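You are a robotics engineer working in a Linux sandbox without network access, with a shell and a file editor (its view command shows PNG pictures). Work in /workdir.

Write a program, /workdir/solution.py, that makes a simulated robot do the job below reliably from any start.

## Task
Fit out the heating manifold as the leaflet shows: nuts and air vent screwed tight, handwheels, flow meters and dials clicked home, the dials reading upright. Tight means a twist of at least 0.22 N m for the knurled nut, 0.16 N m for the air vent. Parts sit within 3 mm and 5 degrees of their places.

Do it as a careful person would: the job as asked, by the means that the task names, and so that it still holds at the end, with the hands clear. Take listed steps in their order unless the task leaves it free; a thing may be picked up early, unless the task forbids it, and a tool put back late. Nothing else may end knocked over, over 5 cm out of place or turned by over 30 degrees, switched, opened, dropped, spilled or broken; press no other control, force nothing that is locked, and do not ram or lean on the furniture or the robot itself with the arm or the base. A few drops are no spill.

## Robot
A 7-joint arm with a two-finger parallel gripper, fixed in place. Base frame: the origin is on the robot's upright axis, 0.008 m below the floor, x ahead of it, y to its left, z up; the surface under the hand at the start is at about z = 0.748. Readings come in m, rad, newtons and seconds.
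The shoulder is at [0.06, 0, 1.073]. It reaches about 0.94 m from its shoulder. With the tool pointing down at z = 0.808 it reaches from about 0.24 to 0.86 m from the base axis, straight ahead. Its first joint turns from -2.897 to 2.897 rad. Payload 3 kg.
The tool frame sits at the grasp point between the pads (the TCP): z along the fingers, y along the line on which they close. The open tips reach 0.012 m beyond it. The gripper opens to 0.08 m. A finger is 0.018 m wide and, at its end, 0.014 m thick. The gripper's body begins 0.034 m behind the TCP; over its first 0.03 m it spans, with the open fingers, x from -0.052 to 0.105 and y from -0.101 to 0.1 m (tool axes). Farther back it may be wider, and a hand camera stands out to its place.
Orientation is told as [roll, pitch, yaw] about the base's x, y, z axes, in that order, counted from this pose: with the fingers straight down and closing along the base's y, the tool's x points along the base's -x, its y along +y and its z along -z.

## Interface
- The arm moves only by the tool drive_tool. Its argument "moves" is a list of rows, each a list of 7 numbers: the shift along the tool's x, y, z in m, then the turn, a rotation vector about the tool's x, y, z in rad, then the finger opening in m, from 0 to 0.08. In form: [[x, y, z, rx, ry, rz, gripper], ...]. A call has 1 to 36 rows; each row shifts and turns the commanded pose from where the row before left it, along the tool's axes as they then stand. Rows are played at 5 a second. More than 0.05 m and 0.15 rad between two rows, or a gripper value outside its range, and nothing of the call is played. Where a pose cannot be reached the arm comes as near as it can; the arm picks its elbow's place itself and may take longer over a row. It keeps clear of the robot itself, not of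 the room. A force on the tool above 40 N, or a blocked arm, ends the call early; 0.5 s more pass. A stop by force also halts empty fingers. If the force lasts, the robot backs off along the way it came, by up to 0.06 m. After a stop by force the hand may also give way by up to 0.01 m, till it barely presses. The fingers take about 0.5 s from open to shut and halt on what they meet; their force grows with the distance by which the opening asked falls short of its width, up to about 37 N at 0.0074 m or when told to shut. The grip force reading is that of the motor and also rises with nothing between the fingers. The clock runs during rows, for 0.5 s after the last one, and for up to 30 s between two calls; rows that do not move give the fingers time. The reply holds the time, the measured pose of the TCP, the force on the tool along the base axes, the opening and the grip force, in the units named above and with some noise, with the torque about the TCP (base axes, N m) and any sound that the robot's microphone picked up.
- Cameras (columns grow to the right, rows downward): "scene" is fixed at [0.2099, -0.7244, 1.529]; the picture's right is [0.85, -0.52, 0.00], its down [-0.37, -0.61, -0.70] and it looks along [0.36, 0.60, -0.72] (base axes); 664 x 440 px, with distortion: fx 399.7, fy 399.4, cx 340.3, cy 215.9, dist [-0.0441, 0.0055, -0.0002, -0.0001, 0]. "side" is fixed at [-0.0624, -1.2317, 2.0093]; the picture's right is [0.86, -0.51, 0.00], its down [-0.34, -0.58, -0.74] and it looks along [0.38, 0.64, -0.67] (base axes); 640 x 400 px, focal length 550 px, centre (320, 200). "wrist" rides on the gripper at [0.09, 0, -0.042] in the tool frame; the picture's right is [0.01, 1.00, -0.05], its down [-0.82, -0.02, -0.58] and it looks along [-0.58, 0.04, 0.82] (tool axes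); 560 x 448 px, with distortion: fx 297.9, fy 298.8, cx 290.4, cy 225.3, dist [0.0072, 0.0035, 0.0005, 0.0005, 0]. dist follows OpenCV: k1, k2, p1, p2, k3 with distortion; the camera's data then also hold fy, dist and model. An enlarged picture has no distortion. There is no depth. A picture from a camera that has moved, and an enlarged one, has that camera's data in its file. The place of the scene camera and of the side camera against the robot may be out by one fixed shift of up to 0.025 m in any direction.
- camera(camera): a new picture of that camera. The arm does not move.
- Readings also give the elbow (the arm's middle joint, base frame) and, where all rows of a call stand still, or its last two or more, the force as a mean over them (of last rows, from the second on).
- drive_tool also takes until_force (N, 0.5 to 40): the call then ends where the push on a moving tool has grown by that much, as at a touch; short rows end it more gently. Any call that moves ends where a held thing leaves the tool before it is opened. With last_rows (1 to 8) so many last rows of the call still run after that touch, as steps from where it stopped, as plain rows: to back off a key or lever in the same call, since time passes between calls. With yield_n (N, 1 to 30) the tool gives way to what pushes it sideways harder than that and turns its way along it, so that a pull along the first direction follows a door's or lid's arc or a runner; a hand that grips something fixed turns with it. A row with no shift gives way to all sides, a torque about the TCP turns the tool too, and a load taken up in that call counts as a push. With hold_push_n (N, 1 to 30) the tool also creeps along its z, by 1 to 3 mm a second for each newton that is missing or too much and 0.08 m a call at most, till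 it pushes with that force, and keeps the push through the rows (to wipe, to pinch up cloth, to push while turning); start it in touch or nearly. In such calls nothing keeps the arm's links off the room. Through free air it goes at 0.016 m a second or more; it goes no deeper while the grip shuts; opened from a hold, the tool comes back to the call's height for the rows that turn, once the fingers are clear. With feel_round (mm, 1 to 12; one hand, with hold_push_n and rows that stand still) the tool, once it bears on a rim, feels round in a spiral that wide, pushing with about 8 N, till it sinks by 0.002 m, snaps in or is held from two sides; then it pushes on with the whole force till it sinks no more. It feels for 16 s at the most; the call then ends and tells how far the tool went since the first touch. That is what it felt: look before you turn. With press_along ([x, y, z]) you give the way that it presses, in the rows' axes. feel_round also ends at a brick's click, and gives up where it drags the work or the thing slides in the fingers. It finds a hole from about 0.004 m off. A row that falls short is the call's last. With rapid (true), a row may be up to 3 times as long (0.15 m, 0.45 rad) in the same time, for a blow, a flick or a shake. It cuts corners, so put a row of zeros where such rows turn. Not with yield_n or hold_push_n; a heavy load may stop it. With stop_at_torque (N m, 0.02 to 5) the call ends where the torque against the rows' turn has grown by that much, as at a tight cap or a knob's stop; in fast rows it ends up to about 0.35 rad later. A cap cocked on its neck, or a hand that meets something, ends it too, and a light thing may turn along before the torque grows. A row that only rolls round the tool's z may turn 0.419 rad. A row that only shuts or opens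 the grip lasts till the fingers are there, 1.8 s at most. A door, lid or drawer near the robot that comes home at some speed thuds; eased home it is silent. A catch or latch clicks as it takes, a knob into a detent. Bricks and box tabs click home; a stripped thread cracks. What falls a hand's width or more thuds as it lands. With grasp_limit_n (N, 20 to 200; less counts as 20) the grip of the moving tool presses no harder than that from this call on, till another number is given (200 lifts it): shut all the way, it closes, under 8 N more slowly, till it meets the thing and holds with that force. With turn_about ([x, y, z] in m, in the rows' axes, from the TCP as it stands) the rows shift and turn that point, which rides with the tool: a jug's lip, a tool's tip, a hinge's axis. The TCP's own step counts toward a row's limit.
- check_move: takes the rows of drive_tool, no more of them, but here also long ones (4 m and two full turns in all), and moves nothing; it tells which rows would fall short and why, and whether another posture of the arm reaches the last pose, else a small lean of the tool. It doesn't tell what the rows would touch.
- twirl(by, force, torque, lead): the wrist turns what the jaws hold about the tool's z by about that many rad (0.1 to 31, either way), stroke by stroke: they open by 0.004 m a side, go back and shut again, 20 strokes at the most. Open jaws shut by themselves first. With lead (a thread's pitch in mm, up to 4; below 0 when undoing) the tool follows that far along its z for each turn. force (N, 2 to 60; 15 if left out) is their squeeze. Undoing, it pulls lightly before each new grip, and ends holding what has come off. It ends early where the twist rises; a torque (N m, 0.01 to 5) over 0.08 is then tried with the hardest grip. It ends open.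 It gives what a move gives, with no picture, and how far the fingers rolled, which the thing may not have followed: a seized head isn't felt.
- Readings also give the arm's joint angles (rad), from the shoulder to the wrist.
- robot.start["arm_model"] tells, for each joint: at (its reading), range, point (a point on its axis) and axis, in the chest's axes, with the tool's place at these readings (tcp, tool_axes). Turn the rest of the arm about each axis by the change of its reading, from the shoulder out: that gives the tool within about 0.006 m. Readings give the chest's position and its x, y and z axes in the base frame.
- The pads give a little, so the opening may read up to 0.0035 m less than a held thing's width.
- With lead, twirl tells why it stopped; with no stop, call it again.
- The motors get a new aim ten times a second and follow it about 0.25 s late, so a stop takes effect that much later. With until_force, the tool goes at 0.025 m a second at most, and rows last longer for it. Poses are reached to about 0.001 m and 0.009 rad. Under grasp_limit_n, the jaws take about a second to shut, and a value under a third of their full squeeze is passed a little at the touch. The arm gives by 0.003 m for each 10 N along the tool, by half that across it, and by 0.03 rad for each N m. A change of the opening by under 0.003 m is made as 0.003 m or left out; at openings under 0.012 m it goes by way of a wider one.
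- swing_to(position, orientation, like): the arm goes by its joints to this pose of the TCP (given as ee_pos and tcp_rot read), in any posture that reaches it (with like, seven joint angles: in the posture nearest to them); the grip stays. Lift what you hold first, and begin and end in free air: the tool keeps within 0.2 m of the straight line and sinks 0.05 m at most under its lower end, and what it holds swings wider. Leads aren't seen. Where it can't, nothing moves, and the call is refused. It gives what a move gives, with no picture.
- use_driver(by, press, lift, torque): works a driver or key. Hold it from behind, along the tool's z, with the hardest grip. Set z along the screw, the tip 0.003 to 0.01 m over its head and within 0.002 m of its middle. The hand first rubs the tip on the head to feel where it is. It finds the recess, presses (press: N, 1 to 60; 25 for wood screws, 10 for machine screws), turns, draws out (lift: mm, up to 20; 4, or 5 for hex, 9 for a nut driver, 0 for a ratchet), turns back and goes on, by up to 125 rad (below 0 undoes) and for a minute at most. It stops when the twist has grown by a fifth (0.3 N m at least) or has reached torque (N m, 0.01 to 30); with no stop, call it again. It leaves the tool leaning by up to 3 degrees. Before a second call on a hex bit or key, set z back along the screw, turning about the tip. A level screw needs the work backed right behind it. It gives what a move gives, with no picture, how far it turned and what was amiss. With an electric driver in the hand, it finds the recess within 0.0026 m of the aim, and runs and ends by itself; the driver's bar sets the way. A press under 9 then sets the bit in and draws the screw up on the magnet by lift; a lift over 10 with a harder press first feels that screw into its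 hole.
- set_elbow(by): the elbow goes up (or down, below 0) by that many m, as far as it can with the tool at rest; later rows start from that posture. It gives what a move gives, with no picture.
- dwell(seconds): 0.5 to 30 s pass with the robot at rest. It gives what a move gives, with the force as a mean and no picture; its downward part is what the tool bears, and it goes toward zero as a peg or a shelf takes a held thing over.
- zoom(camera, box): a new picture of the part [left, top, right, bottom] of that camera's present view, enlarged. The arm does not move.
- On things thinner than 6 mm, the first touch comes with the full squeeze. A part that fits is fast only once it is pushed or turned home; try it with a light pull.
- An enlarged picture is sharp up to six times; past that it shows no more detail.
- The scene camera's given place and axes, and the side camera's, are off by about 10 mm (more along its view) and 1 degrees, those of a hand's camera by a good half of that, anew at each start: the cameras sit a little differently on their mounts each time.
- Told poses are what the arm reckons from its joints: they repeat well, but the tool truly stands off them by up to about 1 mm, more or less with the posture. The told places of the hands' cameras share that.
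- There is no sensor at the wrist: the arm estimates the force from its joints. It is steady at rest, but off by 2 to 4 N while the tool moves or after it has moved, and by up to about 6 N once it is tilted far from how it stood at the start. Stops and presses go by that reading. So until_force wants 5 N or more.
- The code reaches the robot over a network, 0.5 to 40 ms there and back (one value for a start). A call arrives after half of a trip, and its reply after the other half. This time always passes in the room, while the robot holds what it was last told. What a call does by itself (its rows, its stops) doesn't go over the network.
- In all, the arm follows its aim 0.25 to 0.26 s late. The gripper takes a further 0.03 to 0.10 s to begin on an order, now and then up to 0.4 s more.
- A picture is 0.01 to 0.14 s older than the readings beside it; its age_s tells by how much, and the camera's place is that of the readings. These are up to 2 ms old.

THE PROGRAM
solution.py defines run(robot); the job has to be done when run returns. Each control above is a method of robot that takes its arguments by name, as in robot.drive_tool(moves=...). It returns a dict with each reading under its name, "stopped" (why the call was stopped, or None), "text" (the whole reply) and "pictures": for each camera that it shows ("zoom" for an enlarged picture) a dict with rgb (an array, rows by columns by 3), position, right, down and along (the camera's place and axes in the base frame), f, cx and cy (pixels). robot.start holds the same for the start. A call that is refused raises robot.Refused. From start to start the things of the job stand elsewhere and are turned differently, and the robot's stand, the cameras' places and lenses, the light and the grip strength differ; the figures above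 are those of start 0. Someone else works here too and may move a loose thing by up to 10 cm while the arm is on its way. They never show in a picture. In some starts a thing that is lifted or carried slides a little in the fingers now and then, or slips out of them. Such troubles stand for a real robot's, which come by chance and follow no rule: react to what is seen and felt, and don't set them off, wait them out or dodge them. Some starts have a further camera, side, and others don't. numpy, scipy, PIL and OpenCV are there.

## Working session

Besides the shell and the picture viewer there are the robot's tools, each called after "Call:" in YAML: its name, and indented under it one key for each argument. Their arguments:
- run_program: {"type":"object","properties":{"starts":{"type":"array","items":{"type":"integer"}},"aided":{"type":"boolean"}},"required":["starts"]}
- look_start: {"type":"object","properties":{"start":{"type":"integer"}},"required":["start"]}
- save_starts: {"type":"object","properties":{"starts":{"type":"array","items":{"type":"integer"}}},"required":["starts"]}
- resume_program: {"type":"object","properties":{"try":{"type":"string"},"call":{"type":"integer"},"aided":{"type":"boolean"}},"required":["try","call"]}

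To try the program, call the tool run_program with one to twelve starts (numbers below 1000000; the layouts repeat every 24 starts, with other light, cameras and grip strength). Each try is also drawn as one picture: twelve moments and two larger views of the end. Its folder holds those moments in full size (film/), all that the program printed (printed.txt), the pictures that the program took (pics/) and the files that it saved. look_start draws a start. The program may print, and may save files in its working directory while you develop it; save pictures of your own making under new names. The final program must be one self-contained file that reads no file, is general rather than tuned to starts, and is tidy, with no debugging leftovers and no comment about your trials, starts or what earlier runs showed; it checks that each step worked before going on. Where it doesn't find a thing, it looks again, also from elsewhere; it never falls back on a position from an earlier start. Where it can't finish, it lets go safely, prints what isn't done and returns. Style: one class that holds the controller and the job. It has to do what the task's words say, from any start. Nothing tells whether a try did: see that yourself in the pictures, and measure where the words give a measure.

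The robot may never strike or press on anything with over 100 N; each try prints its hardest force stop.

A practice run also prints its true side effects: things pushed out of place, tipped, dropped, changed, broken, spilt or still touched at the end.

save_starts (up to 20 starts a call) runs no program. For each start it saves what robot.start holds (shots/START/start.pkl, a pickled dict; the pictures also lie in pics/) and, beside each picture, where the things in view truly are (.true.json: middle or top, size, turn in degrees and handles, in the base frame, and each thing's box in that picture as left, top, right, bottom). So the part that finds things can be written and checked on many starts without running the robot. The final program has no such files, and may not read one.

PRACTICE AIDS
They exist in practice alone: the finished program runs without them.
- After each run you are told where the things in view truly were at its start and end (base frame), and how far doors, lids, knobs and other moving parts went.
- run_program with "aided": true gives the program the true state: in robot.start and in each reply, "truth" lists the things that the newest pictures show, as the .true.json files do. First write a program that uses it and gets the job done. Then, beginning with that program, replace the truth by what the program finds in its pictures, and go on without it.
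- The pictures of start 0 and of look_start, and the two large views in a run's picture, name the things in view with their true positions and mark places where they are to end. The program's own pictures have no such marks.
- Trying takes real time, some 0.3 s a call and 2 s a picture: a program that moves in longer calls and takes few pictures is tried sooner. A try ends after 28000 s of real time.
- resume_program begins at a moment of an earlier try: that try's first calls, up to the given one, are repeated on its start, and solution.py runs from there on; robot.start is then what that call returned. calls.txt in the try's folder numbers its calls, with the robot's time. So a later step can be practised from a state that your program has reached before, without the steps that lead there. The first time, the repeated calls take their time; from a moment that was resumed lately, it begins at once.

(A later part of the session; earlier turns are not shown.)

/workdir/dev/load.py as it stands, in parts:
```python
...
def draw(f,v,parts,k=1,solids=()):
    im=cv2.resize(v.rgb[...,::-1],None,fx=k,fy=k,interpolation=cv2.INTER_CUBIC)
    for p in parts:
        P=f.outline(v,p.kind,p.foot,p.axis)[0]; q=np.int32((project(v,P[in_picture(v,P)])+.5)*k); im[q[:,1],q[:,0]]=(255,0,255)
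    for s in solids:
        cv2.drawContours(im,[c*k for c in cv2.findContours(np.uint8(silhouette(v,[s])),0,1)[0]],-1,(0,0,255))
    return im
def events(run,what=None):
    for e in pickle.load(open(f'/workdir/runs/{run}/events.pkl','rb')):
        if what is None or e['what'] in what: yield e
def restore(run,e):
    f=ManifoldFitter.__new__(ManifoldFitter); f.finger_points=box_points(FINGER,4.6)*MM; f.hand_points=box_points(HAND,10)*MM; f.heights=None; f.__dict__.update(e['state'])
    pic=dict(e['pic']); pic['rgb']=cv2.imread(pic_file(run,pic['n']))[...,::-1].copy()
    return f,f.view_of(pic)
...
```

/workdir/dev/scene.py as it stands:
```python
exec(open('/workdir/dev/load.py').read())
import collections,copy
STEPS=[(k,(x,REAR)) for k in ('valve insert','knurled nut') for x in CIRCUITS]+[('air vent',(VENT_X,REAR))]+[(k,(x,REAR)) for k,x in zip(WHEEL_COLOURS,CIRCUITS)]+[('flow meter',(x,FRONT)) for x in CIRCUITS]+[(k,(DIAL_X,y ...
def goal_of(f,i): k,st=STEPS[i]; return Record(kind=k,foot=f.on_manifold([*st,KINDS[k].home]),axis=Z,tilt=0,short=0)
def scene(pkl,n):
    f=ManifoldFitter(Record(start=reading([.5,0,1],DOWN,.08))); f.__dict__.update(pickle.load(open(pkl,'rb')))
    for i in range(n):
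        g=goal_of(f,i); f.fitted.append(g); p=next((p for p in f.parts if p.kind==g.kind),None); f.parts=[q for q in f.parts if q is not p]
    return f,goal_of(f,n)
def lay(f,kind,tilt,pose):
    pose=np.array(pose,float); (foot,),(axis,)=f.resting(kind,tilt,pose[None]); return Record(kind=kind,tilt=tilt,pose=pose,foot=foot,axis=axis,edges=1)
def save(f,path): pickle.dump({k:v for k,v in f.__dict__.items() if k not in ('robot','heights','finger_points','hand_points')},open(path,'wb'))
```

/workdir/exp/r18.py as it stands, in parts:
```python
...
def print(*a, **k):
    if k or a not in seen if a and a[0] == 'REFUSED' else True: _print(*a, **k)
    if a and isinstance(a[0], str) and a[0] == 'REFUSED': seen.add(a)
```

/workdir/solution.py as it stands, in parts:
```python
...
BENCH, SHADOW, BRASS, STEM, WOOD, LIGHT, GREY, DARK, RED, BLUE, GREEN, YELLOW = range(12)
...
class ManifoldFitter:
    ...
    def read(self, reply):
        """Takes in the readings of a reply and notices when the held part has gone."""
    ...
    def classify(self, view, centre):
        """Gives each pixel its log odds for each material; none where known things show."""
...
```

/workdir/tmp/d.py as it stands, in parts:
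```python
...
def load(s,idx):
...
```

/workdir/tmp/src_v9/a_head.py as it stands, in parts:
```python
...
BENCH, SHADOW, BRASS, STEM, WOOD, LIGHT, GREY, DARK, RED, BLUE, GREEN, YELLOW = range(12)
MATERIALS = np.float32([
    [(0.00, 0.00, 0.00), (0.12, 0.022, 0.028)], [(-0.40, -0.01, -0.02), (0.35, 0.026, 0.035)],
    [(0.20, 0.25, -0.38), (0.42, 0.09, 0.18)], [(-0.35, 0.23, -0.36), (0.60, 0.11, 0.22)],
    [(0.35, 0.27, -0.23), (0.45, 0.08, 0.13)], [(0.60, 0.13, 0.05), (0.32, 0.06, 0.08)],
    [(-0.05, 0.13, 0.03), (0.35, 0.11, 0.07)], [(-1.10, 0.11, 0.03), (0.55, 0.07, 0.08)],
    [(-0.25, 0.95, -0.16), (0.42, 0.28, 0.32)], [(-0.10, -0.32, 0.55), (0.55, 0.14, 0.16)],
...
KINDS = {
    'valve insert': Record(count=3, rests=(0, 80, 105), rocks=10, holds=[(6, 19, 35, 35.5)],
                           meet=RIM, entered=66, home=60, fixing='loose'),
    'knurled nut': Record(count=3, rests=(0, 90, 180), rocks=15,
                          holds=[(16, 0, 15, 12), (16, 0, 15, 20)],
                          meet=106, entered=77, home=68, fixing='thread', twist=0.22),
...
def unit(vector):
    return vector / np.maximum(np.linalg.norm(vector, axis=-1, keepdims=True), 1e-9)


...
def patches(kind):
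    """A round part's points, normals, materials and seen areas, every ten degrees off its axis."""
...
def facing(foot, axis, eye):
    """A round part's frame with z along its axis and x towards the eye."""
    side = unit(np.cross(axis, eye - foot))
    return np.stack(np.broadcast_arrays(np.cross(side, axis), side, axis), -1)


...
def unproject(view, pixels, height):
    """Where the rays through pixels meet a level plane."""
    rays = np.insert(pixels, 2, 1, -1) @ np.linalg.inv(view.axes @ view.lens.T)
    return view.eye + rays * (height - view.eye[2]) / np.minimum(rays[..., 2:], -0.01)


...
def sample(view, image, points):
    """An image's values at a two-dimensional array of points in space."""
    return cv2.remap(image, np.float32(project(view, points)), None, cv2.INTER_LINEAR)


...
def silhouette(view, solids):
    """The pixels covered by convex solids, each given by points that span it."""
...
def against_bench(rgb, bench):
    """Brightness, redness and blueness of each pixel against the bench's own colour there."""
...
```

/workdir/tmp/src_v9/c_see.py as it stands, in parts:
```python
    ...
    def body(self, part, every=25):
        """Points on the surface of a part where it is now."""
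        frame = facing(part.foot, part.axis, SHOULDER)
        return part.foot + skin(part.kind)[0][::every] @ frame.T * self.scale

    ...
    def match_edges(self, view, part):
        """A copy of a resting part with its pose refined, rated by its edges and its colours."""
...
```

Call:
run_program:
  starts: [84,85,86,87,88,89,90,91,92,93,94,95]

```text
start 84: the program ran to its end; ended at 1173 s after 404 calls; force stops 0; side effects: none; picture: runs/065_start84/film.png
truly, at the start (base frame, m): valve insert middle [0.753, 0.272, 0.761], turned 83.0 degrees; valve insert middle [0.756, 0.132, 0.761], turned -42.0 degrees; valve insert middle [0.725, 0.499, 0.761], turned -5.0 degrees; knurled nut middle [0.473, -0.06, 0.746], turned -167.0 degrees; knurled nut middle [0.579, 0.354, 0.746], turned -163.0 degrees; knurled nut middle [0.495, 0.273, 0.746], turned 141.0 degrees; blue handwheel middle [0.585, -0.303, 0.749], turned -97.0 degrees; green handwheel middle [0.431, 0.299, 0.749], turned -96.0 degrees; yellow handwheel middle [0.482, -0.161, 0.749], turned -93.0 degrees; flow meter middle [0.864, -0.315, 0.75], turned 12.0 degrees; flow meter middle [0.723, -0.14, 0.75], turned 76.0 degrees; flow meter middle [0.734, -0.016, 0.75], turned 45.0 degrees; pressure gauge middle [0.495, 0.176, 0.758], turned 26.0 degrees; dial thermometer middle [0.72, 0.074, 0.758], turned -160.0 degrees; air vent middle [0.474, -0.231, 0.754], turned 105.0 degrees; valve block middle [0.678, 0.389, 0.763], turned -54.0 degrees
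truly, at the end (base frame, m): valve insert middle [0.656, 0.104, 0.819], turned 89.0 degrees; valve insert middle [0.653, 0.047, 0.819], turned -37.0 degrees; valve insert middle [0.65, -0.011, 0.819], turned 136.0 degrees; knurled nut middle [0.65, -0.011, 0.811], turned -74.0 degrees; knurled nut middle [0.656, 0.104, 0.811], turned -103.0 degrees; knurled nut middle [0.653, 0.047, 0.811], turned 111.0 degrees; blue handwheel middle [0.656, 0.104, 0.841], turned 145.0 degrees; green handwheel middle [0.653, 0.047, 0.841], turned -106.0 degrees; yellow handwheel middle [0.65, -0.011, 0.841], turned -150.0 degrees; flow meter middle [0.574, -0.007, 0.824], turned -89.0 degrees; flow meter middle [0.576, 0.05, 0.824], turned -90.0 degrees; flow meter middle [0.579, 0.108, 0.824], turned 132.0 degrees; pressure gauge middle [0.659, 0.164, 0.816], turned -92.0 degrees; dial thermometer middle [0.582, 0.167, 0.817], turned -91.0 degrees; air vent middle [0.647, -0.07, 0.823], turned -81.0 degrees; valve block middle [0.678, 0.389, 0.763], turned -54.0 degrees
trouble 151 the fingers did not close on the air vent
|V|V|V|K|K|K|As|B|Gsf|Y|F|Fs|Fs|P|Tsf fitted 15 t 1173 real 1565 cpu 174 yaw -92.8

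start 85: the program ran to its end; ended at 1215 s after 432 calls; force stops 0; side effects: none; picture: runs/065_start85/film.png
truly, at the start (base frame, m): valve insert middle [0.559, 0.276, 0.77], turned -36.0 degrees; valve insert middle [0.834, 0.309, 0.77], turned -94.0 degrees; valve insert middle [0.633, 0.399, 0.77], turned -141.0 degrees; knurled nut middle [0.604, 0.531, 0.756], turned 25.0 degrees; knurled nut middle [0.507, 0.243, 0.756], turned 98.0 degrees; knurled nut middle [0.608, -0.239, 0.756], turned -9.0 degrees; blue handwheel middle [0.552, -0.273, 0.759], turned -99.0 degrees; green handwheel middle [0.619, -0.193, 0.759], turned -110.0 degrees; yellow handwheel middle [0.435, 0.377, 0.759], turned -79.0 degrees; flow meter middle [0.819, -0.293, 0.76], turned -32.0 degrees; flow meter middle [0.54, -0.212, 0.759], turned -134.0 degrees; flow meter middle [0.685, -0.383, 0.76], turned -43.0 degrees; pressure gauge middle [0.793, 0.24, 0.768], turned 60.0 degrees; dial thermometer middle [0.507, -0.098, 0.768], turned 99.0 degrees; air vent middle [0.812, -0.149, 0.764], turned 128.0 degrees
truly, at the end (base frame, m): valve insert middle [0.689, 0.075, 0.829], turned -31.0 degrees; valve insert middle [0.691, 0.017, 0.829], turned -79.0 degrees; valve insert middle [0.688, 0.133, 0.829], turned -136.0 degrees; knurled nut middle [0.689, 0.075, 0.821], turned -43.0 degrees; knurled nut middle [0.688, 0.133, 0.821], turned 76.0 degrees; knurled nut middle [0.691, 0.017, 0.821], turned -67.0 degrees; blue handwheel middle [0.688, 0.133, 0.851], turned -139.0 degrees; green handwheel middle [0.689, 0.075, 0.851], turned -62.0 degrees; flow meter middle [0.612, 0.072, 0.834], turned -129.0 degrees; flow meter middle [0.611,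 0.13, 0.834], turned 115.0 degrees; flow meter middle [0.614, 0.015, 0.834], turned -80.0 degrees; pressure gauge middle [0.686, 0.192, 0.826], turned -88.0 degrees; dial thermometer middle [0.609, 0.19, 0.826], turned -89.0 degrees; air vent middle [0.693, -0.043, 0.833], turned 55.0 degrees; valve block middle [0.732, 0.365, 0.757], turned -93.0 degrees; leaflet middle [0.952, 0.024, 0.873], turned -88.0 degrees
|V|V|Vf|K|K|K|Ass|B|Gs|Y|F|Fsf|F|P|T(slip 370)s fitted 15 t 1215 real 1630 cpu 143 yaw -88.4

start 86: the program ran to its end; ended at 1340 s after 466 calls; force stops 0; side effects: none; picture: runs/065_start86/film.png
truly, at the start (base frame, m): valve insert middle [0.812, 0.175, 0.758], turned 52.0 degrees; valve insert middle [0.472, 0.079, 0.758], turned 27.0 degrees; valve insert middle [0.621, 0.329, 0.758], turned 78.0 degrees; knurled nut middle [0.8, 0.327, 0.741], turned -72.0 degrees; knurled nut middle [0.411, 0.168, 0.741], turned 179.0 degrees; knurled nut middle [0.74, 0.069, 0.741], turned -144.0 degrees; blue handwheel middle [0.413, -0.373, 0.745], turned -98.0 degrees; green handwheel middle [0.563, -0.352, 0.745], turned -95.0 degrees; yellow handwheel middle [0.51, -0.376, 0.745], turned -83.0 degrees; flow meter middle [0.472, -0.595, 0.745], turned 112.0 degrees; flow meter middle [0.337, -0.45, 0.745], turned 161.0 degrees; flow meter middle [0.762, -0.379, 0.745], turned -11.0 degrees; pressure gauge middle [0.679, -0.051, 0.754], turned 35.0 degrees; dial thermometer middle [0.673, -0.163, 0.754], turned -144.0 degrees; air vent middle [0.654, -0.607, 0.75], turned 164.0 degrees; meter block middle [0.625, -0.448, 0.743], turned -107.0 degrees
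truly, at the end (base frame, m): valve insert middle [0.626, -0.121, 0.823], turned 79.0 degrees; valve insert middle [0.622, -0.186, 0.823], turned 33.0 degrees; valve insert middle [0.63, -0.056, 0.823], turned 80.0 degrees; knurled nut middle [0.623, -0.186, 0.815], turned 147.0 degrees; knurled nut middle [0.63, -0.056, 0.815], turned 73.0 degrees; knurled nut middle [0.626, -0.121, 0.815], turned 112.0 degrees; blue handwheel middle [0.63, -0.056, 0.848], turned -25.0 degrees; green handwheel middle [0.626, -0.121, 0.848], turned 152.0 degrees; yellow handwheel middle [0.623, -0.186, 0.848], turned -73.0 degrees; flow meter middle [0.54, -0.116, 0.829], turned -124.0 degrees; flow meter middle [0.543, -0.051, 0.829], turned -112.0 degrees; flow meter middle [0.536, -0.181, 0.829], turned -155.0 degrees; pressure gauge middle [0.633, 0.011, 0.82], turned -92.0 degrees; dial thermometer middle [0.547, 0.016, 0.82], turned -93.0 degrees; air vent middle [0.619, -0.253, 0.828], turned -66.0 degrees; valve block middle [0.645, 0.204, 0.743], turned -46.0 degrees
trouble 210 the pressure gauge is not where it was thought to be
REFUSED swing_to it found no way there; nothing moved
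trouble 401 the thermometer is not where it was thought to be
|V|Vf|V|K|K|Ks|Ass|Bs|G|Y|F|F|Fsf|Pf|Tsf fitted 15 t 1340 real 1707 cpu 163 yaw -93.4

start 87: the program ran to its end; ended at 1735 s after 590 calls; force stops 0; side effects: none; picture: runs/065_start87/film.png
truly, at the start (base frame, m): valve insert middle [0.478, 0.158, 0.767], turned 98.0 degrees; valve insert middle [0.813, 0.426, 0.767], turned -27.0 degrees; valve insert middle [0.54, 0.366, 0.767], turned 177.0 degrees; knurled nut middle [0.734, 0.194, 0.752], turned -108.0 degrees; knurled nut middle [0.435, 0.253, 0.752], turned 85.0 degrees; knurled nut middle [0.495, 0.326, 0.752], turned -46.0 degrees; blue handwheel middle [0.505, -0.262, 0.756], turned -59.0 degrees; green handwheel middle [0.646, -0.186, 0.756], turned -41.0 degrees; yellow handwheel middle [0.62, -0.305, 0.756], turned -87.0 degrees; flow meter middle [0.768, -0.163, 0.756], turned 157.0 degrees; flow meter middle [0.74, -0.089, 0.756], turned -123.0 degrees; flow meter middle [0.761, -0.265, 0.756], turned 156.0 degrees; pressure gauge middle [0.754, 0.298, 0.764], turned -155.0 degrees; dial thermometer middle [0.456, -0.198, 0.764], turned -46.0 degrees; air vent middle [0.497, -0.459, 0.76], turned -43.0 degrees
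truly, at the end (base frame, m): valve insert middle [0.664, 0.014, 0.822], turned 104.0 degrees; valve insert middle [0.669, -0.042, 0.822], turned 127.0 degrees; valve insert middle [0.66, 0.069, 0.822], turned 177.0 degrees; knurled nut middle [0.669, -0.042, 0.815], turned 28.0 degrees; knurled nut middle [0.664, 0.013, 0.815], turned -128.0 degrees; knurled nut middle [0.66, 0.069, 0.815], turned 80.0 degrees; blue handwheel middle [0.66, 0.069, 0.844], turned -42.0 degrees; green handwheel middle [0.664, 0.013, 0.844], turned -89.0 degrees; yellow handwheel middle [0.669, -0.042, 0.844], turned 81.0 degrees; flow meter middle [0.586, 0.063, 0.827], turned -133.0 degrees; flow meter middle [0.595, -0.048, 0.827], turned -102.0 degrees; flow meter middle [0.591, 0.008, 0.827], turned -148.0 degrees; pressure gauge middle [0.655, 0.126, 0.82], turned -85.0 degrees; dial thermometer middle [0.582, 0.12, 0.82], turned -85.0 degrees; air vent middle [0.673, -0.099, 0.826], turned 146.0 degrees; valve block middle [0.643, 0.333, 0.754], turned -112.0 degrees
survey 46 2 {'yel': -1}
trouble 225 no yellow handwheel was found that the fingers can get at
survey 244 2 {'pre': 2}
trouble 249 the pressure gauge is not where it was thought to be
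trouble 272 the yellow handwheel is not where it was thought to be
survey 293 2 {'pre': 1}
trouble 297 the yellow handwheel is not where it was thought to be
survey 317 2 {'pre': 1, 'the': 1}
trouble 321 the yellow handwheel is not where it was thought to be
survey 340 2 {'pre': 1}
survey 383 2 {'pre': 1}
trouble 505 the pressure gauge did not go onto its seat
|Vf|V|V|K|K|K|As|B|Gs|Y|Fs(slip 364)f|Fs|Fs|Pfffffffs|Tf fitted 15 t 1735 real 2101 cpu 267 yaw -85.6

start 88: the program ran to its end; ended at 1225 s after 382 calls; force stops 0; side effects: none; picture: runs/065_start88/film.png
truly, at the start (base frame, m): valve insert middle [0.567, 0.358, 0.76], turned -96.0 degrees; valve insert middle [0.797, 0.418, 0.76], turned 50.0 degrees; valve insert middle [0.736, 0.534, 0.76], turned 49.0 degrees; knurled nut middle [0.736, 0.424, 0.744], turned -19.0 degrees; knurled nut middle [0.462, 0.478, 0.744], turned -33.0 degrees; knurled nut middle [0.453, 0.375, 0.744], turned -8.0 degrees; blue handwheel middle [0.443, -0.052, 0.748], turned -79.0 degrees; green handwheel middle [0.462, -0.169, 0.748], turned -66.0 degrees; yellow handwheel middle [0.529, -0.157, 0.748], turned -88.0 degrees; flow meter middle [0.566, -0.39, 0.748], turned -29.0 degrees; flow meter middle [0.738, 0.013, 0.748], turned 96.0 degrees; flow meter middle [0.784, -0.111, 0.748], turned 144.0 degrees; pressure gauge middle [0.707, 0.324, 0.757], turned 4.0 degrees; dial thermometer middle [0.728, 0.19, 0.757], turned 44.0 degrees; air vent middle [0.546, -0.281, 0.753], turned 178.0 degrees; meter block middle [0.688, -0.21, 0.746], turned -87.0 degrees
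truly, at the end (base frame, m): valve insert middle [0.659, 0.119, 0.826], turned -34.0 degrees; valve insert middle [0.655, 0.183, 0.826], turned -146.0 degrees; valve insert middle [0.663, 0.054, 0.826], turned 180.0 degrees; knurled nut middle [0.663, 0.054, 0.818], turned 36.0 degrees; knurled nut middle [0.655, 0.183, 0.818], turned -53.0 degrees; knurled nut middle [0.659, 0.118, 0.818], turned 3.0 degrees; blue handwheel middle [0.655, 0.183, 0.851], turned -140.0 degrees; green handwheel middle [0.659, 0.118, 0.851], turned -112.0 degrees; yellow handwheel middle [0.663, 0.054, 0.851], turned -66.0 degrees; flow meter middle [0.569, 0.178, 0.832], turned 174.0 degrees; flow meter middle [0.577, 0.048, 0.832], turned -83.0 degrees; flow meter middle [0.573, 0.113, 0.832], turned -128.0 degrees; pressure gauge middle [0.651, 0.25, 0.823], turned -86.0 degrees; dial thermometer middle [0.565, 0.245, 0.823], turned -86.0 degrees; air vent middle [0.667, -0.013, 0.831], turned 49.0 degrees; valve block middle [0.659, 0.448, 0.746], turned -85.0 degrees
|V|V|V|K|K+|K|As|B|G|Y|F|Fs|Fs|P|Tsf fitted 15 t 1224 real 1602 cpu 115 yaw -86.5

start 89: the program ran to its end; ended at 1507 s after 529 calls; force stops 0; side effects: none; picture: runs/065_start89/film.png
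truly, at the start (base frame, m): valve insert middle [0.677, 0.395, 0.77], turned -93.0 degrees; valve insert middle [0.798, 0.202, 0.77], turned -29.0 degrees; valve insert middle [0.748, -0.001, 0.77], turned 50.0 degrees; knurled nut middle [0.831, 0.088, 0.755], turned -176.0 degrees; knurled nut middle [0.595, 0.236, 0.755], turned -98.0 degrees; knurled nut middle [0.477, 0.182, 0.755], turned 90.0 degrees; blue handwheel middle [0.422, -0.483, 0.759], turned -85.0 degrees; green handwheel middle [0.449, -0.272, 0.759], turned -88.0 degrees; yellow handwheel middle [0.521, -0.354, 0.759], turned -109.0 degrees; flow meter middle [0.719, -0.312, 0.759], turned 118.0 degrees; flow meter middle [0.734, -0.403, 0.759], turned 80.0 degrees; flow meter middle [0.549, -0.646, 0.759], turned -24.0 degrees; pressure gauge middle [0.718, -0.079, 0.767], turned 175.0 degrees; dial thermometer middle [0.704, -0.233, 0.767], turned -122.0 degrees; air vent middle [0.661, -0.566, 0.763], turned 152.0 degrees; valve block middle [0.681, 0.175, 0.757], turned -117.0 degrees
truly, at the end (base frame, m): valve insert middle [0.621, -0.103, 0.827], turned -100.0 degrees; valve insert middle [0.622, -0.046, 0.827], turned -112.0 degrees; valve insert middle [0.62, -0.159, 0.827], turned 58.0 degrees; knurled nut middle [0.62, -0.159, 0.819], turned 159.0 degrees; knurled nut middle [0.621, -0.046, 0.819], turned 147.0 degrees; knurled nut middle [0.621, -0.103, 0.819], turned 1.0 degrees; blue handwheel middle [0.621, -0.046, 0.849], turned -34.0 degrees; green handwheel middle [0.621, -0.103, 0.849], turned 118.0 degrees; yellow handwheel middle [0.62, -0.159, 0.849], turned -109.0 degrees; flow meter middle [0.545, -0.158, 0.832], turned -130.0 degrees; flow meter middle [0.545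, -0.102, 0.832], turned -110.0 degrees; flow meter middle [0.546, -0.045, 0.832], turned 154.0 degrees; pressure gauge middle [0.622, 0.012, 0.824], turned -91.0 degrees; dial thermometer middle [0.547, 0.013, 0.824], turned -91.0 degrees; air vent middle [0.619, -0.218, 0.831], turned -67.0 degrees; valve block middle [0.681, 0.175, 0.757], turned -117.0 degrees
|Vf|V|V|K|K|Ks(slip 137)s(slip 177)sss|Ass|B|G|Y|Ff|Fs|Fs|Psf|Ts fitted 15 t 1507 real 1926 cpu 242 yaw -90.8

start 90: the program ran to its end; ended at 1193 s after 406 calls; force stops 0; side effects: none; picture: runs/065_start90/film.png
truly, at the start (base frame, m): valve insert middle [0.48, 0.197, 0.755], turned 145.0 degrees; valve insert middle [0.672, 0.168, 0.755], turned 30.0 degrees; valve insert middle [0.737, 0.112, 0.755], turned 2.0 degrees; knurled nut middle [0.802, 0.339, 0.74], turned -166.0 degrees; knurled nut middle [0.334, 0.063, 0.74], turned -151.0 degrees; knurled nut middle [0.714, 0.245, 0.74], turned -8.0 degrees; blue handwheel middle [0.445, -0.307, 0.744], turned -85.0 degrees; green handwheel middle [0.519, -0.221, 0.744], turned -72.0 degrees; yellow handwheel middle [0.567, -0.302, 0.744], turned -75.0 degrees; flow meter middle [0.82, -0.325, 0.744], turned -19.0 degrees; flow meter middle [0.717, -0.042, 0.744], turned -144.0 degrees; flow meter middle [0.714, -0.39, 0.744], turned 140.0 degrees; pressure gauge middle [0.463, 0.319, 0.752], turned 64.0 degrees; dial thermometer middle [0.46, -0.381, 0.752], turned 17.0 degrees; air vent middle [0.543, -0.489, 0.749], turned 19.0 degrees
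truly, at the end (base frame, m): valve insert middle [0.626, 0.062, 0.815], turned 173.0 degrees; valve insert middle [0.624, 0.003, 0.815], turned 12.0 degrees; valve insert middle [0.623, -0.056, 0.815], turned 30.0 degrees; knurled nut middle [0.623, -0.057, 0.808], turned 54.0 degrees; knurled nut middle [0.625, 0.003, 0.808], turned -169.0 degrees; knurled nut middle [0.626, 0.062, 0.808], turned -60.0 degrees; blue handwheel middle [0.626, 0.062, 0.838], turned -35.0 degrees; green handwheel middle [0.625, 0.003, 0.838], turned -100.0 degrees; yellow handwheel middle [0.623, -0.057, 0.838], turned -52.0 degrees; flow meter middle [0.545, 0.005, 0.82], turned -109.0 degrees; flow meter middle [0.544, -0.055, 0.82], turned -132.0 degrees; flow meter middle [0.547, 0.064, 0.82], turned 108.0 degrees; pressure gauge middle [0.627, 0.124, 0.813], turned -92.0 degrees; dial thermometer middle [0.548, 0.125, 0.813], turned -91.0 degrees; air vent middle [0.622, -0.118, 0.82], turned 50.0 degrees; valve block middle [0.609, 0.322, 0.742], turned -95.0 degrees
|V|V|V|K|Ks|Ks|As|B|Gf|Y|Fs|Fsf|Fs|P|T fitted 15 t 1193 real 1641 cpu 156 yaw -91.0

start 91: the program ran to its end; ended at 1468 s after 543 calls; force stops 0; side effects: none; picture: runs/065_start91/film.png
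truly, at the start (base frame, m): valve insert middle [0.863, 0.35, 0.758], turned 86.0 degrees; valve insert middle [0.662, 0.415, 0.758], turned 159.0 degrees; valve insert middle [0.511, 0.211, 0.758], turned -90.0 degrees; knurled nut middle [0.484, -0.172, 0.742], turned 162.0 degrees; knurled nut middle [0.815, 0.261, 0.742], turned 10.0 degrees; knurled nut middle [0.62, 0.312, 0.742], turned -30.0 degrees; blue handwheel middle [0.536, -0.193, 0.746], turned -77.0 degrees; green handwheel middle [0.429, 0.174, 0.746], turned -98.0 degrees; yellow handwheel middle [0.618, -0.345, 0.746], turned -115.0 degrees; flow meter middle [0.751, 0.002, 0.746], turned 20.0 degrees; flow meter middle [0.501, -0.281, 0.746], turned 179.0 degrees; flow meter middle [0.843, -0.303, 0.746], turned -31.0 degrees; pressure gauge middle [0.775, 0.174, 0.755], turned -98.0 degrees; dial thermometer middle [0.764, 0.064, 0.755], turned 26.0 degrees; air vent middle [0.739, -0.457, 0.751], turned -98.0 degrees; meter block middle [0.72, -0.218, 0.744], turned -118.0 degrees
truly, at the end (base frame, m): valve insert middle [0.692, -0.023, 0.822], turned -120.0 degrees; valve insert middle [0.694, 0.039, 0.822], turned 164.0 degrees; valve insert middle [0.696, 0.102, 0.822], turned -75.0 degrees; knurled nut middle [0.694, 0.039, 0.814], turned 122.0 degrees; knurled nut middle [0.692, -0.024, 0.814], turned -46.0 degrees; knurled nut middle [0.696, 0.102, 0.814], turned -41.0 degrees; blue handwheel middle [0.696, 0.102, 0.846], turned -94.0 degrees; green handwheel middle [0.694, 0.039, 0.846], turned -132.0 degrees; yellow handwheel middle [0.692, -0.024, 0.846], turned -127.0 degrees; flow meter middle [0.612, 0.105, 0.827], turned -67.0 degrees; flow meter middle [0.61, 0.042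, 0.827], turned -133.0 degrees; flow meter middle [0.608, -0.021, 0.827], turned 23.0 degrees; pressure gauge middle [0.698, 0.167, 0.819], turned -92.0 degrees; dial thermometer middle [0.614, 0.17, 0.819], turned -91.0 degrees; air vent middle [0.69, -0.089, 0.826], turned -102.0 degrees; valve block middle [0.747, 0.343, 0.744], turned -94.0 degrees
trouble 129 the fingers did not close on the knurled nut
heard thud, thud 333
|Vs|V|V|K|K|Ks|As|B|Gf|Y|F|F|Fs(slip 333)(slip 361)(slip 389)s(slip 429)|P|Tsf fitted 15 t 1468 real 1879 cpu 252 yaw -91.7

start 92: the program ran to its end; ended at 1425 s after 503 calls; force stops 0; side effects: none; picture: runs/065_start92/film.png
truly, at the start (base frame, m): valve insert middle [0.437, 0.446, 0.754], turned -90.0 degrees; valve insert middle [0.489, 0.353, 0.754], turned 105.0 degrees; valve insert middle [0.592, 0.49, 0.754], turned -2.0 degrees; knurled nut middle [0.455, 0.256, 0.739], turned -82.0 degrees; knurled nut middle [0.72, 0.367, 0.739], turned 25.0 degrees; knurled nut middle [0.765, 0.308, 0.739], turned 55.0 degrees; blue handwheel middle [0.836, -0.226, 0.742], turned -82.0 degrees; green handwheel middle [0.447, -0.261, 0.742], turned -84.0 degrees; yellow handwheel middle [0.593, -0.162, 0.742], turned -74.0 degrees; flow meter middle [0.855, -0.098, 0.743], turned -111.0 degrees; flow meter middle [0.583, -0.43, 0.743], turned -152.0 degrees; flow meter middle [0.467, -0.362, 0.743], turned -35.0 degrees; pressure gauge middle [0.709, 0.449, 0.747], turned 95.0 degrees; dial thermometer middle [0.472, -0.148, 0.751], turned -152.0 degrees; air vent middle [0.471, -0.023, 0.747], turned -153.0 degrees
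truly, at the end (base frame, m): valve insert middle [0.637, 0.126, 0.813], turned -61.0 degrees; valve insert middle [0.637, 0.185, 0.813], turned 144.0 degrees; valve insert middle [0.638, 0.067, 0.813], turned 7.0 degrees; knurled nut middle [0.637, 0.185, 0.805], turned -147.0 degrees; knurled nut middle [0.638, 0.067, 0.806], turned 115.0 degrees; knurled nut middle [0.637, 0.126, 0.806], turned -5.0 degrees; blue handwheel middle [0.637, 0.185, 0.836], turned -177.0 degrees; green handwheel middle [0.637, 0.126, 0.836], turned -152.0 degrees; yellow handwheel middle [0.638, 0.067, 0.836], turned -116.0 degrees; flow meter middle [0.559, 0.067, 0.818], turned -103.0 degrees; flow meter middle [0.558, 0.184, 0.818], turned 154.0 degrees; flow meter middle [0.559, 0.125, 0.818], turned 106.0 degrees; pressure gauge middle [0.637, 0.246, 0.81], turned -90.0 degrees; dial thermometer middle [0.558, 0.245, 0.81], turned -89.0 degrees; air vent middle [0.638, 0.006, 0.818], turned 162.0 degrees; valve block middle [0.661, 0.431, 0.74], turned -90.0 degrees
trouble 210 the fingers did not close on the blue handwheel
survey 301 2 {'the': 1}
|V|V|V|K|K|K|A(slip 151)s|Bs|G|Y(slip 282)sf|F|Ff|Fs(slip 400)|Ps|T fitted 15 t 1425 real 1889 cpu 254 yaw -89.5

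start 93: the program ran to its end; ended at 1470 s after 512 calls; force stops 0; side effects: none; picture: runs/065_start93/film.png
truly, at the start (base frame, m): valve insert middle [0.78, 0.136, 0.755], turned -83.0 degrees; valve insert middle [0.782, 0.074, 0.755], turned -30.0 degrees; valve insert middle [0.821, 0.301, 0.755], turned -148.0 degrees; knurled nut middle [0.656, 0.486, 0.739], turned 36.0 degrees; knurled nut middle [0.525, 0.05, 0.739], turned -136.0 degrees; knurled nut middle [0.638, 0.197, 0.739], turned -14.0 degrees; blue handwheel middle [0.462, -0.338, 0.742], turned -117.0 degrees; green handwheel middle [0.61, -0.311, 0.742], turned -117.0 degrees; yellow handwheel middle [0.56, -0.245, 0.742], turned -108.0 degrees; flow meter middle [0.799, -0.397, 0.743], turned -83.0 degrees; flow meter middle [0.608, -0.492, 0.743], turned 101.0 degrees; flow meter middle [0.763, -0.073, 0.743], turned -4.0 degrees; pressure gauge middle [0.605, 0.33, 0.752], turned -120.0 degrees; dial thermometer middle [0.742, 0.01, 0.752], turned 67.0 degrees; air vent middle [0.483, -0.236, 0.748], turned 41.0 degrees; meter block middle [0.734, -0.333, 0.74], turned -108.0 degrees
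truly, at the end (base frame, m): valve insert middle [0.689, -0.032, 0.819], turned -78.0 degrees; valve insert middle [0.685, -0.095, 0.819], turned 145.0 degrees; valve insert middle [0.693, 0.032, 0.819], turned 27.0 degrees; knurled nut middle [0.693, 0.032, 0.811], turned -3.0 degrees; knurled nut middle [0.689, -0.032, 0.811], turned -81.0 degrees; knurled nut middle [0.685, -0.096, 0.811], turned -35.0 degrees; blue handwheel middle [0.693, 0.032, 0.844], turned 114.0 degrees; green handwheel middle [0.689, -0.032, 0.844], turned -162.0 degrees; yellow handwheel middle [0.685, -0.096, 0.844], turned -35.0 degrees; flow meter middle [0.6, -0.09, 0.825], turned 167.0 degrees; flow meter middle [0.604, -0.027, 0.825], turned -152.0 degrees; flow meter middle [0.608, 0.037, 0.825], turned 28.0 degrees; pressure gauge middle [0.697, 0.098, 0.816], turned -93.0 degrees; dial thermometer middle [0.612, 0.103, 0.816], turned -94.0 degrees; air vent middle [0.681, -0.161, 0.824], turned 44.0 degrees; valve block middle [0.746, 0.314, 0.74], turned -106.0 degrees
trouble 127 the fingers did not close on the knurled nut
REFUSED swing_to it found no way there; nothing moved
|V|V|V|K(slip 98)s|Ks(slip 204)s|Ks|As|B|G|Y|Ff|Ff|Fs|P|Ts fitted 15 t 1470 real 1982 cpu 342 yaw -93.7

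start 94: the program ran to its end; ended at 1074 s after 357 calls; force stops 0; side effects: none; picture: runs/065_start94/film.png
truly, at the start (base frame, m): valve insert middle [0.875, 0.271, 0.754], turned 18.0 degrees; valve insert middle [0.568, 0.396, 0.754], turned -75.0 degrees; valve insert middle [0.738, 0.12, 0.754], turned 138.0 degrees; knurled nut middle [0.449, 0.284, 0.739], turned -66.0 degrees; knurled nut middle [0.802, -0.007, 0.739], turned -150.0 degrees; knurled nut middle [0.604, 0.307, 0.739], turned -62.0 degrees; blue handwheel middle [0.587, -0.34, 0.743], turned -81.0 degrees; green handwheel middle [0.647, -0.203, 0.743], turned -91.0 degrees; yellow handwheel middle [0.668, -0.335, 0.743], turned -45.0 degrees; flow meter middle [0.578, -0.264, 0.743], turned -143.0 degrees; flow meter middle [0.494, -0.295, 0.743], turned 117.0 degrees; flow meter middle [0.714, -0.52, 0.743], turned -127.0 degrees; pressure gauge middle [0.797, 0.152, 0.751], turned 150.0 degrees; dial thermometer middle [0.843, -0.263, 0.751], turned -139.0 degrees; air vent middle [0.471, -0.212, 0.747], turned 115.0 degrees
truly, at the end (base frame, m): valve insert middle [0.697, -0.055, 0.811], turned -176.0 degrees; valve insert middle [0.688, 0.059, 0.811], turned -47.0 degrees; valve insert middle [0.692, 0.002, 0.811], turned 133.0 degrees; knurled nut middle [0.693, 0.002, 0.804], turned -124.0 degrees; knurled nut middle [0.697, -0.055, 0.804], turned 4.0 degrees; knurled nut middle [0.688, 0.059, 0.804], turned -121.0 degrees; blue handwheel middle [0.688, 0.059, 0.833], turned -65.0 degrees; green handwheel middle [0.693, 0.002, 0.833], turned 167.0 degrees; yellow handwheel middle [0.697, -0.055, 0.833], turned -57.0 degrees; flow meter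 middle [0.621, -0.061, 0.816], turned -147.0 degrees; flow meter middle [0.617, -0.004, 0.816], turned -115.0 degrees; flow meter middle [0.612, 0.053, 0.816], turned 113.0 degrees; pressure gauge middle [0.684, 0.118, 0.809], turned -86.0 degrees; dial thermometer middle [0.608, 0.112, 0.809], turned -86.0 degrees; air vent middle [0.702, -0.114, 0.816], turned 49.0 degrees; valve block middle [0.755, 0.282, 0.741], turned -126.0 degrees
|V|V|V|K|K|K|As|Bf|G|Y|Ff|F|F|P|Tsf fitted 15 t 1074 real 1371 cpu 95 yaw -85.6

start 95: the program ran to its end; ended at 1741 s after 589 calls; force stops 0; side effects: none; picture: runs/065_start95/film.png
truly, at the start (base frame, m): valve insert middle [0.553, 0.174, 0.771], turned -46.0 degrees; valve insert middle [0.719, 0.094, 0.771], turned -148.0 degrees; valve insert middle [0.544, 0.234, 0.771], turned 88.0 degrees; knurled nut middle [0.76, 0.288, 0.756], turned 174.0 degrees; knurled nut middle [0.493, -0.511, 0.756], turned 64.0 degrees; knurled nut middle [0.765, 0.16, 0.756], turned -101.0 degrees; blue handwheel middle [0.589, -0.337, 0.76], turned -33.0 degrees; green handwheel middle [0.533, -0.246, 0.76], turned -91.0 degrees; yellow handwheel middle [0.485, 0.026, 0.76], turned -92.0 degrees; flow meter middle [0.787, -0.446, 0.76], turned -79.0 degrees; flow meter middle [0.769, -0.062, 0.76], turned 63.0 degrees; flow meter middle [0.777, -0.374, 0.76], turned -163.0 degrees; pressure gauge middle [0.573, 0.327, 0.768], turned 149.0 degrees; dial thermometer middle [0.892, -0.221, 0.768], turned -32.0 degrees; air vent middle [0.506, -0.33, 0.765], turned -152.0 degrees
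truly, at the end (base frame, m): valve insert middle [0.669, -0.102, 0.831], turned -15.0 degrees; valve insert middle [0.668, -0.042, 0.831], turned -150.0 degrees; valve insert middle [0.667, 0.017, 0.831], turned 96.0 degrees; knurled nut middle [0.667, 0.017, 0.823], turned -59.0 degrees; knurled nut middle [0.668, -0.042, 0.823], turned -166.0 degrees; knurled nut middle [0.669, -0.102, 0.823], turned -15.0 degrees; blue handwheel middle [0.667, 0.017, 0.854], turned 9.0 degrees; green handwheel middle [0.668, -0.042, 0.854], turned 153.0 degrees; yellow handwheel middle [0.669, -0.102, 0.854], turned -115.0 degrees; flow meter middle [0.589, -0.043, 0.836], turned -127.0 degrees; flow meter middle [0.59, -0.103, 0.836], turned -128.0 degrees; flow meter middle [0.588, 0.016, 0.836], turned 121.0 degrees; pressure gauge middle [0.666, 0.079, 0.828], turned -90.0 degrees; dial thermometer middle [0.587, 0.077, 0.828], turned -89.0 degrees; air vent middle [0.67, -0.163, 0.836], turned 45.0 degrees; valve block middle [0.678, 0.326, 0.758], turned -134.0 degrees
trouble 199 the fingers did not close on the knurled nut
|V|V(slip 68)|Vs|K(slip 137)-|K|K|As(slip 281)|B(slip 329)|G|Y|F|Fsf|Fs|P|Ts(slip 541) fitted 15 t 1741 real 2253 cpu 411 yaw -89.3
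```

```bash
cd /workdir && cp tmp/final_v9.py solution.py; grep -E "inspect|survey|TROUBLE|plan|STEP" runs/065_start87/trace.txt | sed -n '/STEP 9/,$p' | cut -c1-120 | sed 's/  */ /g'; cat > tmp/q.py <<'E'
exec(open('/workdir/dev/scene.py').read())
run='065_start87'; ims=[]
for e in events(run):
    if e['pic']['n'] in (43,249,272,297):
        f,v=restore(run,e); t=e['state'].get('target'); f.classify(v,t.foot if t else (f.origin + np.r_[v.eye[:2], f.origin[2]]) / 2)
        im=draw(f,v,[t] if t else []); o=v.odds
        od=np.uint8(np.clip(np.dstack([o[...,DARK],o[...,YELLOW],o[...,BRASS:].max(2)])*20+80,0,255))
        ims.append(np.vstack([im,od]))
cv2.imwrite('tmp/a.png',cv2.resize(np.hstack(ims),None,fx=.8,fy=.8,interpolation=cv2.INTER_AREA))
E
python tmp/q.py
```

```text
STEP 9 yellow handwheel (60, 40) after call 225 t 862.6
 TROUBLE no yellow handwheel was found that the fingers can get at [ -0.9 40.6 210.7]
 survey flo99 flo99 flo99 pre pre90 pre90 the yel 24s
 TROUBLE the pressure gauge is not where it was thought to be [114.5 136. 101.4]
 survey flo99 flo99 flo99 pre the yel 23s
 TROUBLE the yellow handwheel is not where it was thought to be [337. 4.8 116.7]
 survey flo99 flo99 flo99 pre pre180 the yel 21s
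 TROUBLE the yellow handwheel is not where it was thought to be [358.6 -1.2 116.5]
 survey flo99 flo99 flo99 pre pre90 the the59 yel 22s
 TROUBLE the yellow handwheel is not where it was thought to be [315.9 -4. 116.9]
 survey flo99 flo99 flo99 pre pre90 the yel 22s
 inspect yellow handwheel 0 moved [ 0. -0.8 0. ] e1.24 c1.7 6
 plan yellow handwheel [340.2 -34.3 0. ] room 4 pitch 0 level 22 to seat
STEP 10 flow meter (-60, -40) after call 355 t 1196.8
 inspect flow meter 99 moved [-0.5 -0.4 -0.3] e1.01 c3.1 5
 plan flow meter [227.7 139.3 16. ] room 5 pitch 0 level 27.5 to (None, 0)
 TROUBLE the flow meter slipped out of the fingers [355. -55.1 217.9]
 survey flo99 flo99 flo99 pre pre180 the 19s
 inspect flow meter 99 moved [-1.3 0. -0.1] e0.93 c3.4 5
 plan flow meter [ 319.7 -119.3 16. ] room 5 pitch 35 level 44 to seat
STEP 11 flow meter (0, -40) after call 404 t 1316.9
 inspect flow meter 99 moved [-1. -0.8 0.6] e1.00 c3.3 4
 plan flow meter [337.6 125. 16. ] room 5 pitch 10 level 27.5 to (None, 0)
 inspect flow meter 99 moved [ 1.8 3. -3.4] e0.89 c3.3 4
 plan flow meter [ 360.4 -158.4 16. ] room 5 pitch 45 level 44 to seat
STEP 12 flow meter (60, -40) after call 436 t 1386.7
 inspect flow meter 99 moved [-1.8 -0.7 0. ] e1.02 c2.5 3
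 plan flow meter [95.2 95.2 16. ] room 3 pitch 13 level 44 to (None, 0)
 inspect flow meter 99 moved [-0. 1. -0.2] e0.95 c3.3 3
 plan flow meter [-300.5 -226.7 16. ] room 5 pitch 45 level 44 to seat
STEP 13 pressure gauge (-122, 40) after call 468 t 1456.0
 inspect pressure gauge 0 moved [-1.6 -2. 0. ] e1.19 c3.1 2
 inspect pressure gauge 0 moved [-0.6 0.3 0. ] e1.28 c3.9 2
 plan pressure gauge [-299.6 159.9 0. ] room 5 pitch 0 level 34 to seat
 TROUBLE the pressure gauge did not go onto its seat [-120.5 38.6 118.3]
 survey pre the 16s
 inspect pressure gauge 0 moved [-0.3 -1.5 0. ] e1.29 c3.6 2
 plan pressure gauge [-313.5 -203.3 0. ] room 5 pitch 0 level 34 to seat
STEP 14 thermometer (-122, -40) after call 560 t 1683.5
 inspect thermometer 0 moved [ 1.2 -0.3 0. ] e0.93 c5.1 1
 plan thermometer [ 210.6 -201.9 0. ] room 5 pitch 0 level 34 to seat
```

View /workdir/tmp/a.png

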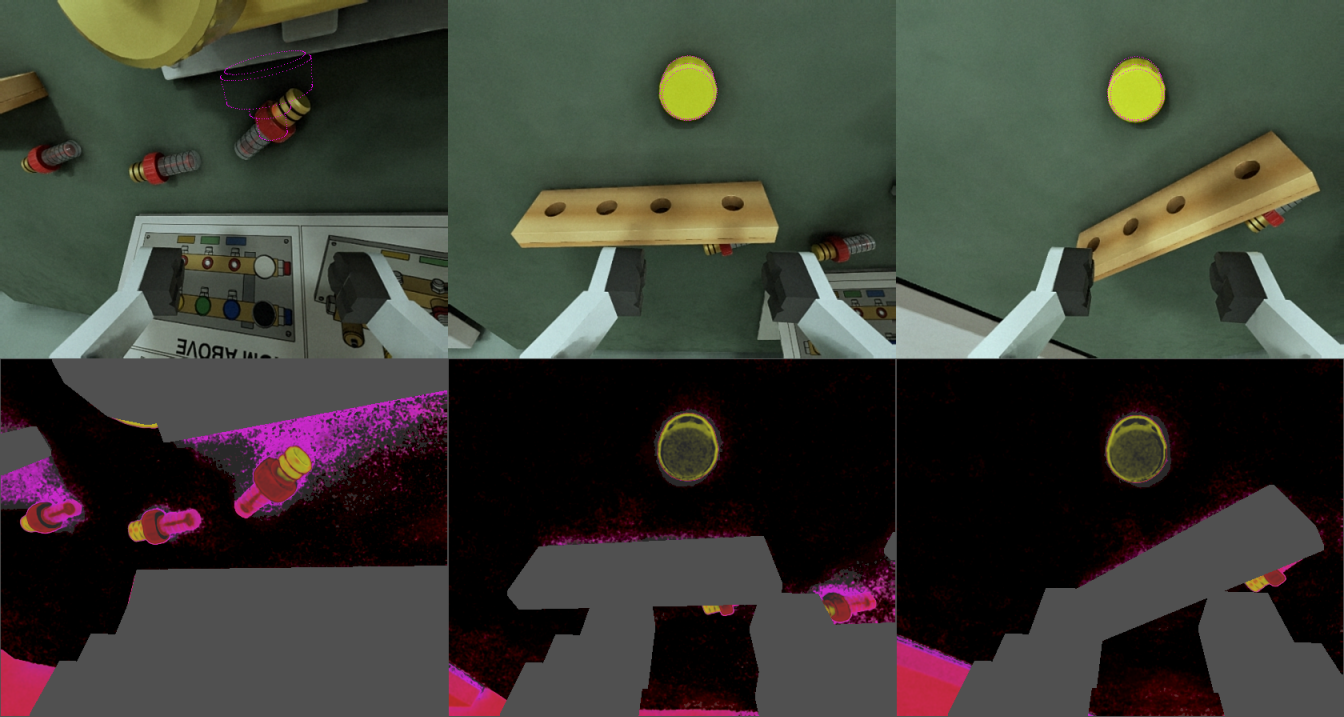

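```bash
cd /workdir && cat > dev/t_col.py <<'E'
exec(open('/workdir/dev/scene.py').read())
out=[]
runs=[r.split('/')[1] for r in sorted(glob.glob('runs/0*/state0.pkl')) if int(r[5:8])>=22]
for run in runs[int(sys.argv[1])::2]:
    seen=set()
    for e in events(run,['inspect']):
        t=e['state'].get('target')
        if t is None or t.kind in seen: continue
        try: f,v=restore(run,e)
        except Exception: continue
        known = silhouette(v, v.fingers + f.fixtures + f.blocks + [f.body(p) for p in f.fitted]); known = cv2.dilate(np.uint8(known), np.ones((7, 7))) > 0
        pixels = np.dstack(np.indices(known.shape)[::-1]); near = np.linalg.norm(unproject(v, pixels, t.foot[2]) - t.foot, axis=2) < 0.3
        tone=against_bench(v.rgb, near&~known); f.classify(v,t.foot); p=f.match_edges(v,t)
        if p.edges<0.8: continue
        seen.add(t.kind)
        slant=np.degrees(np.arccos(np.clip(unit(v.eye-p.foot)@p.axis,-1,1))); P,N,M,A=(x[int(slant/10+.5)] for x in patches(p.kind))
        W=p.foot+P@facing(p.foot,p.axis,v.eye).T*f.scale
        out.append(dict(run=run,kind=p.kind,tilt=p.tilt,tone=sample(v,tone,W[None])[0][A>0],mat=M[A>0],c=p.colours,e=p.edges,n=e['pic']['n']))
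pickle.dump(out,open('tmp/col%s.pkl'%sys.argv[1],'wb'))
E
(python dev/t_col.py 0 & python dev/t_col.py 1; wait); cat > tmp/q.py <<'E'
exec(open('/workdir/dev/scene.py').read())
D=sum((pickle.load(open(f'tmp/col{i}.pkl','rb')) for i in (0,1)),[])
for k in KINDS:
    d=sorted((x for x in D if x['kind']==k),key=lambda x:x['c']); print(k,len(d),'low c',' '.join('%.1f(%s)'%(x['c'],x['run'][9:]) for x in d[:5]),'med %.1f'%d[len(d)//2]['c'])
for m,name in enumerate('BENCH SHADOW BRASS STEM WOOD LIGHT GREY DARK RED BLUE GREEN YELLOW'.split()):
    T=np.array([np.median(x['tone'][x['mat']==m],0) for x in D if (x['mat']==m).sum()>12])
    if len(T): print(name,MATERIALS[m].ravel(),'| min',T.min(0),'mean',T.mean(0),'max',T.max(0),'sd',T.std(0))
E
python tmp/q.py
```

```text
valve insert 86 low c 2.7(76) 2.8(50) 2.8(41) 2.9(70) 2.9(49) med 3.9
knurled nut 86 low c 4.3(147) 4.3(29) 4.4(70) 4.4(69) 4.4(41) med 5.1
air vent 82 low c 1.8(27) 2.0(52) 2.2(72) 2.4(64) 2.6(28) med 4.0
flow meter 83 low c 0.9(38) 1.1(47) 1.2(53) 1.3(32) 1.4(26) med 2.5
blue handwheel 82 low c 2.2(29) 2.2(87) 2.2(58) 2.4(56) 2.5(64) med 4.0
green handwheel 82 low c 1.3(87) 3.1(64) 3.2(29) 3.4(56) 3.5(58) med 4.5
yellow handwheel 82 low c -0.3(147) -0.0(87) 1.8(64) 2.1(58) 2.6(62) med 4.6
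pressure gauge 83 low c -1.1(86) 0.6(86) 2.0(62) 2.4(38) 2.5(29) med 4.8
thermometer 80 low c 2.7(62) 2.8(148) 3.6(38) 4.2(47) 4.2(93) med 6.1
BRASS [ 0.2   0.25 -0.38  0.42  0.09  0.18] | min [-0.19  0.12 -0.82] mean [ 0.18  0.25 -0.43] max [ 0.61  0.36 -0.21] sd [0.15 0.05 0.1 ]
STEM [-0.35  0.23 -0.36  0.6   0.11  0.22] | min [-0.94  0.14 -1.15] mean [-0.13  0.26 -0.37] max [ 0.62  0.68 -0.14] sd [0.27 0.07 0.14]
LIGHT [0.6  0.13 0.05 0.32 0.06 0.08] | min [ 0.03 -0.04 -0.05] mean [0.64 0.13 0.07] max [2.07 0.2  0.28] sd [0.3  0.03 0.04]
GREY [-0.05  0.13  0.03  0.35  0.11  0.07] | min [-0.55 -0.03 -0.05] mean [-0.07  0.11  0.04] max [0.63 0.31 0.18] sd [0.2  0.07 0.05]
DARK [-1.1   0.11  0.03  0.55  0.07  0.08] | min [-2.51 -0.01 -0.05] mean [-1.46  0.1   0.05] max [1.44 0.18 0.23] sd [0.78 0.03 0.05]
RED [-0.25  0.95 -0.16  0.42  0.28  0.32] | min [-0.53  0.64 -0.74] mean [-0.18  1.07  0.01] max [0.33 1.43 0.43] sd [0.16 0.17 0.27]
BLUE [-0.1  -0.32  0.55  0.55  0.14  0.16] | min [-0.3  -0.64  0.41] mean [ 0.01 -0.42  0.62] max [ 0.34 -0.21  0.91] sd [0.12 0.11 0.09]
GREEN [-0.1  -0.32 -0.37  0.55  0.11  0.15] | min [-0.09 -0.58 -0.61] mean [ 0.14 -0.38 -0.41] max [ 0.35 -0.26 -0.25] sd [0.11 0.07 0.08]
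YELLOW [ 0.3   0.23 -0.65  0.45  0.09  0.18] | min [ 0.11  0.05 -1.24] mean [ 0.41  0.19 -0.73] max [ 0.72  0.28 -0.48] sd [0.11 0.05 0.16]
```

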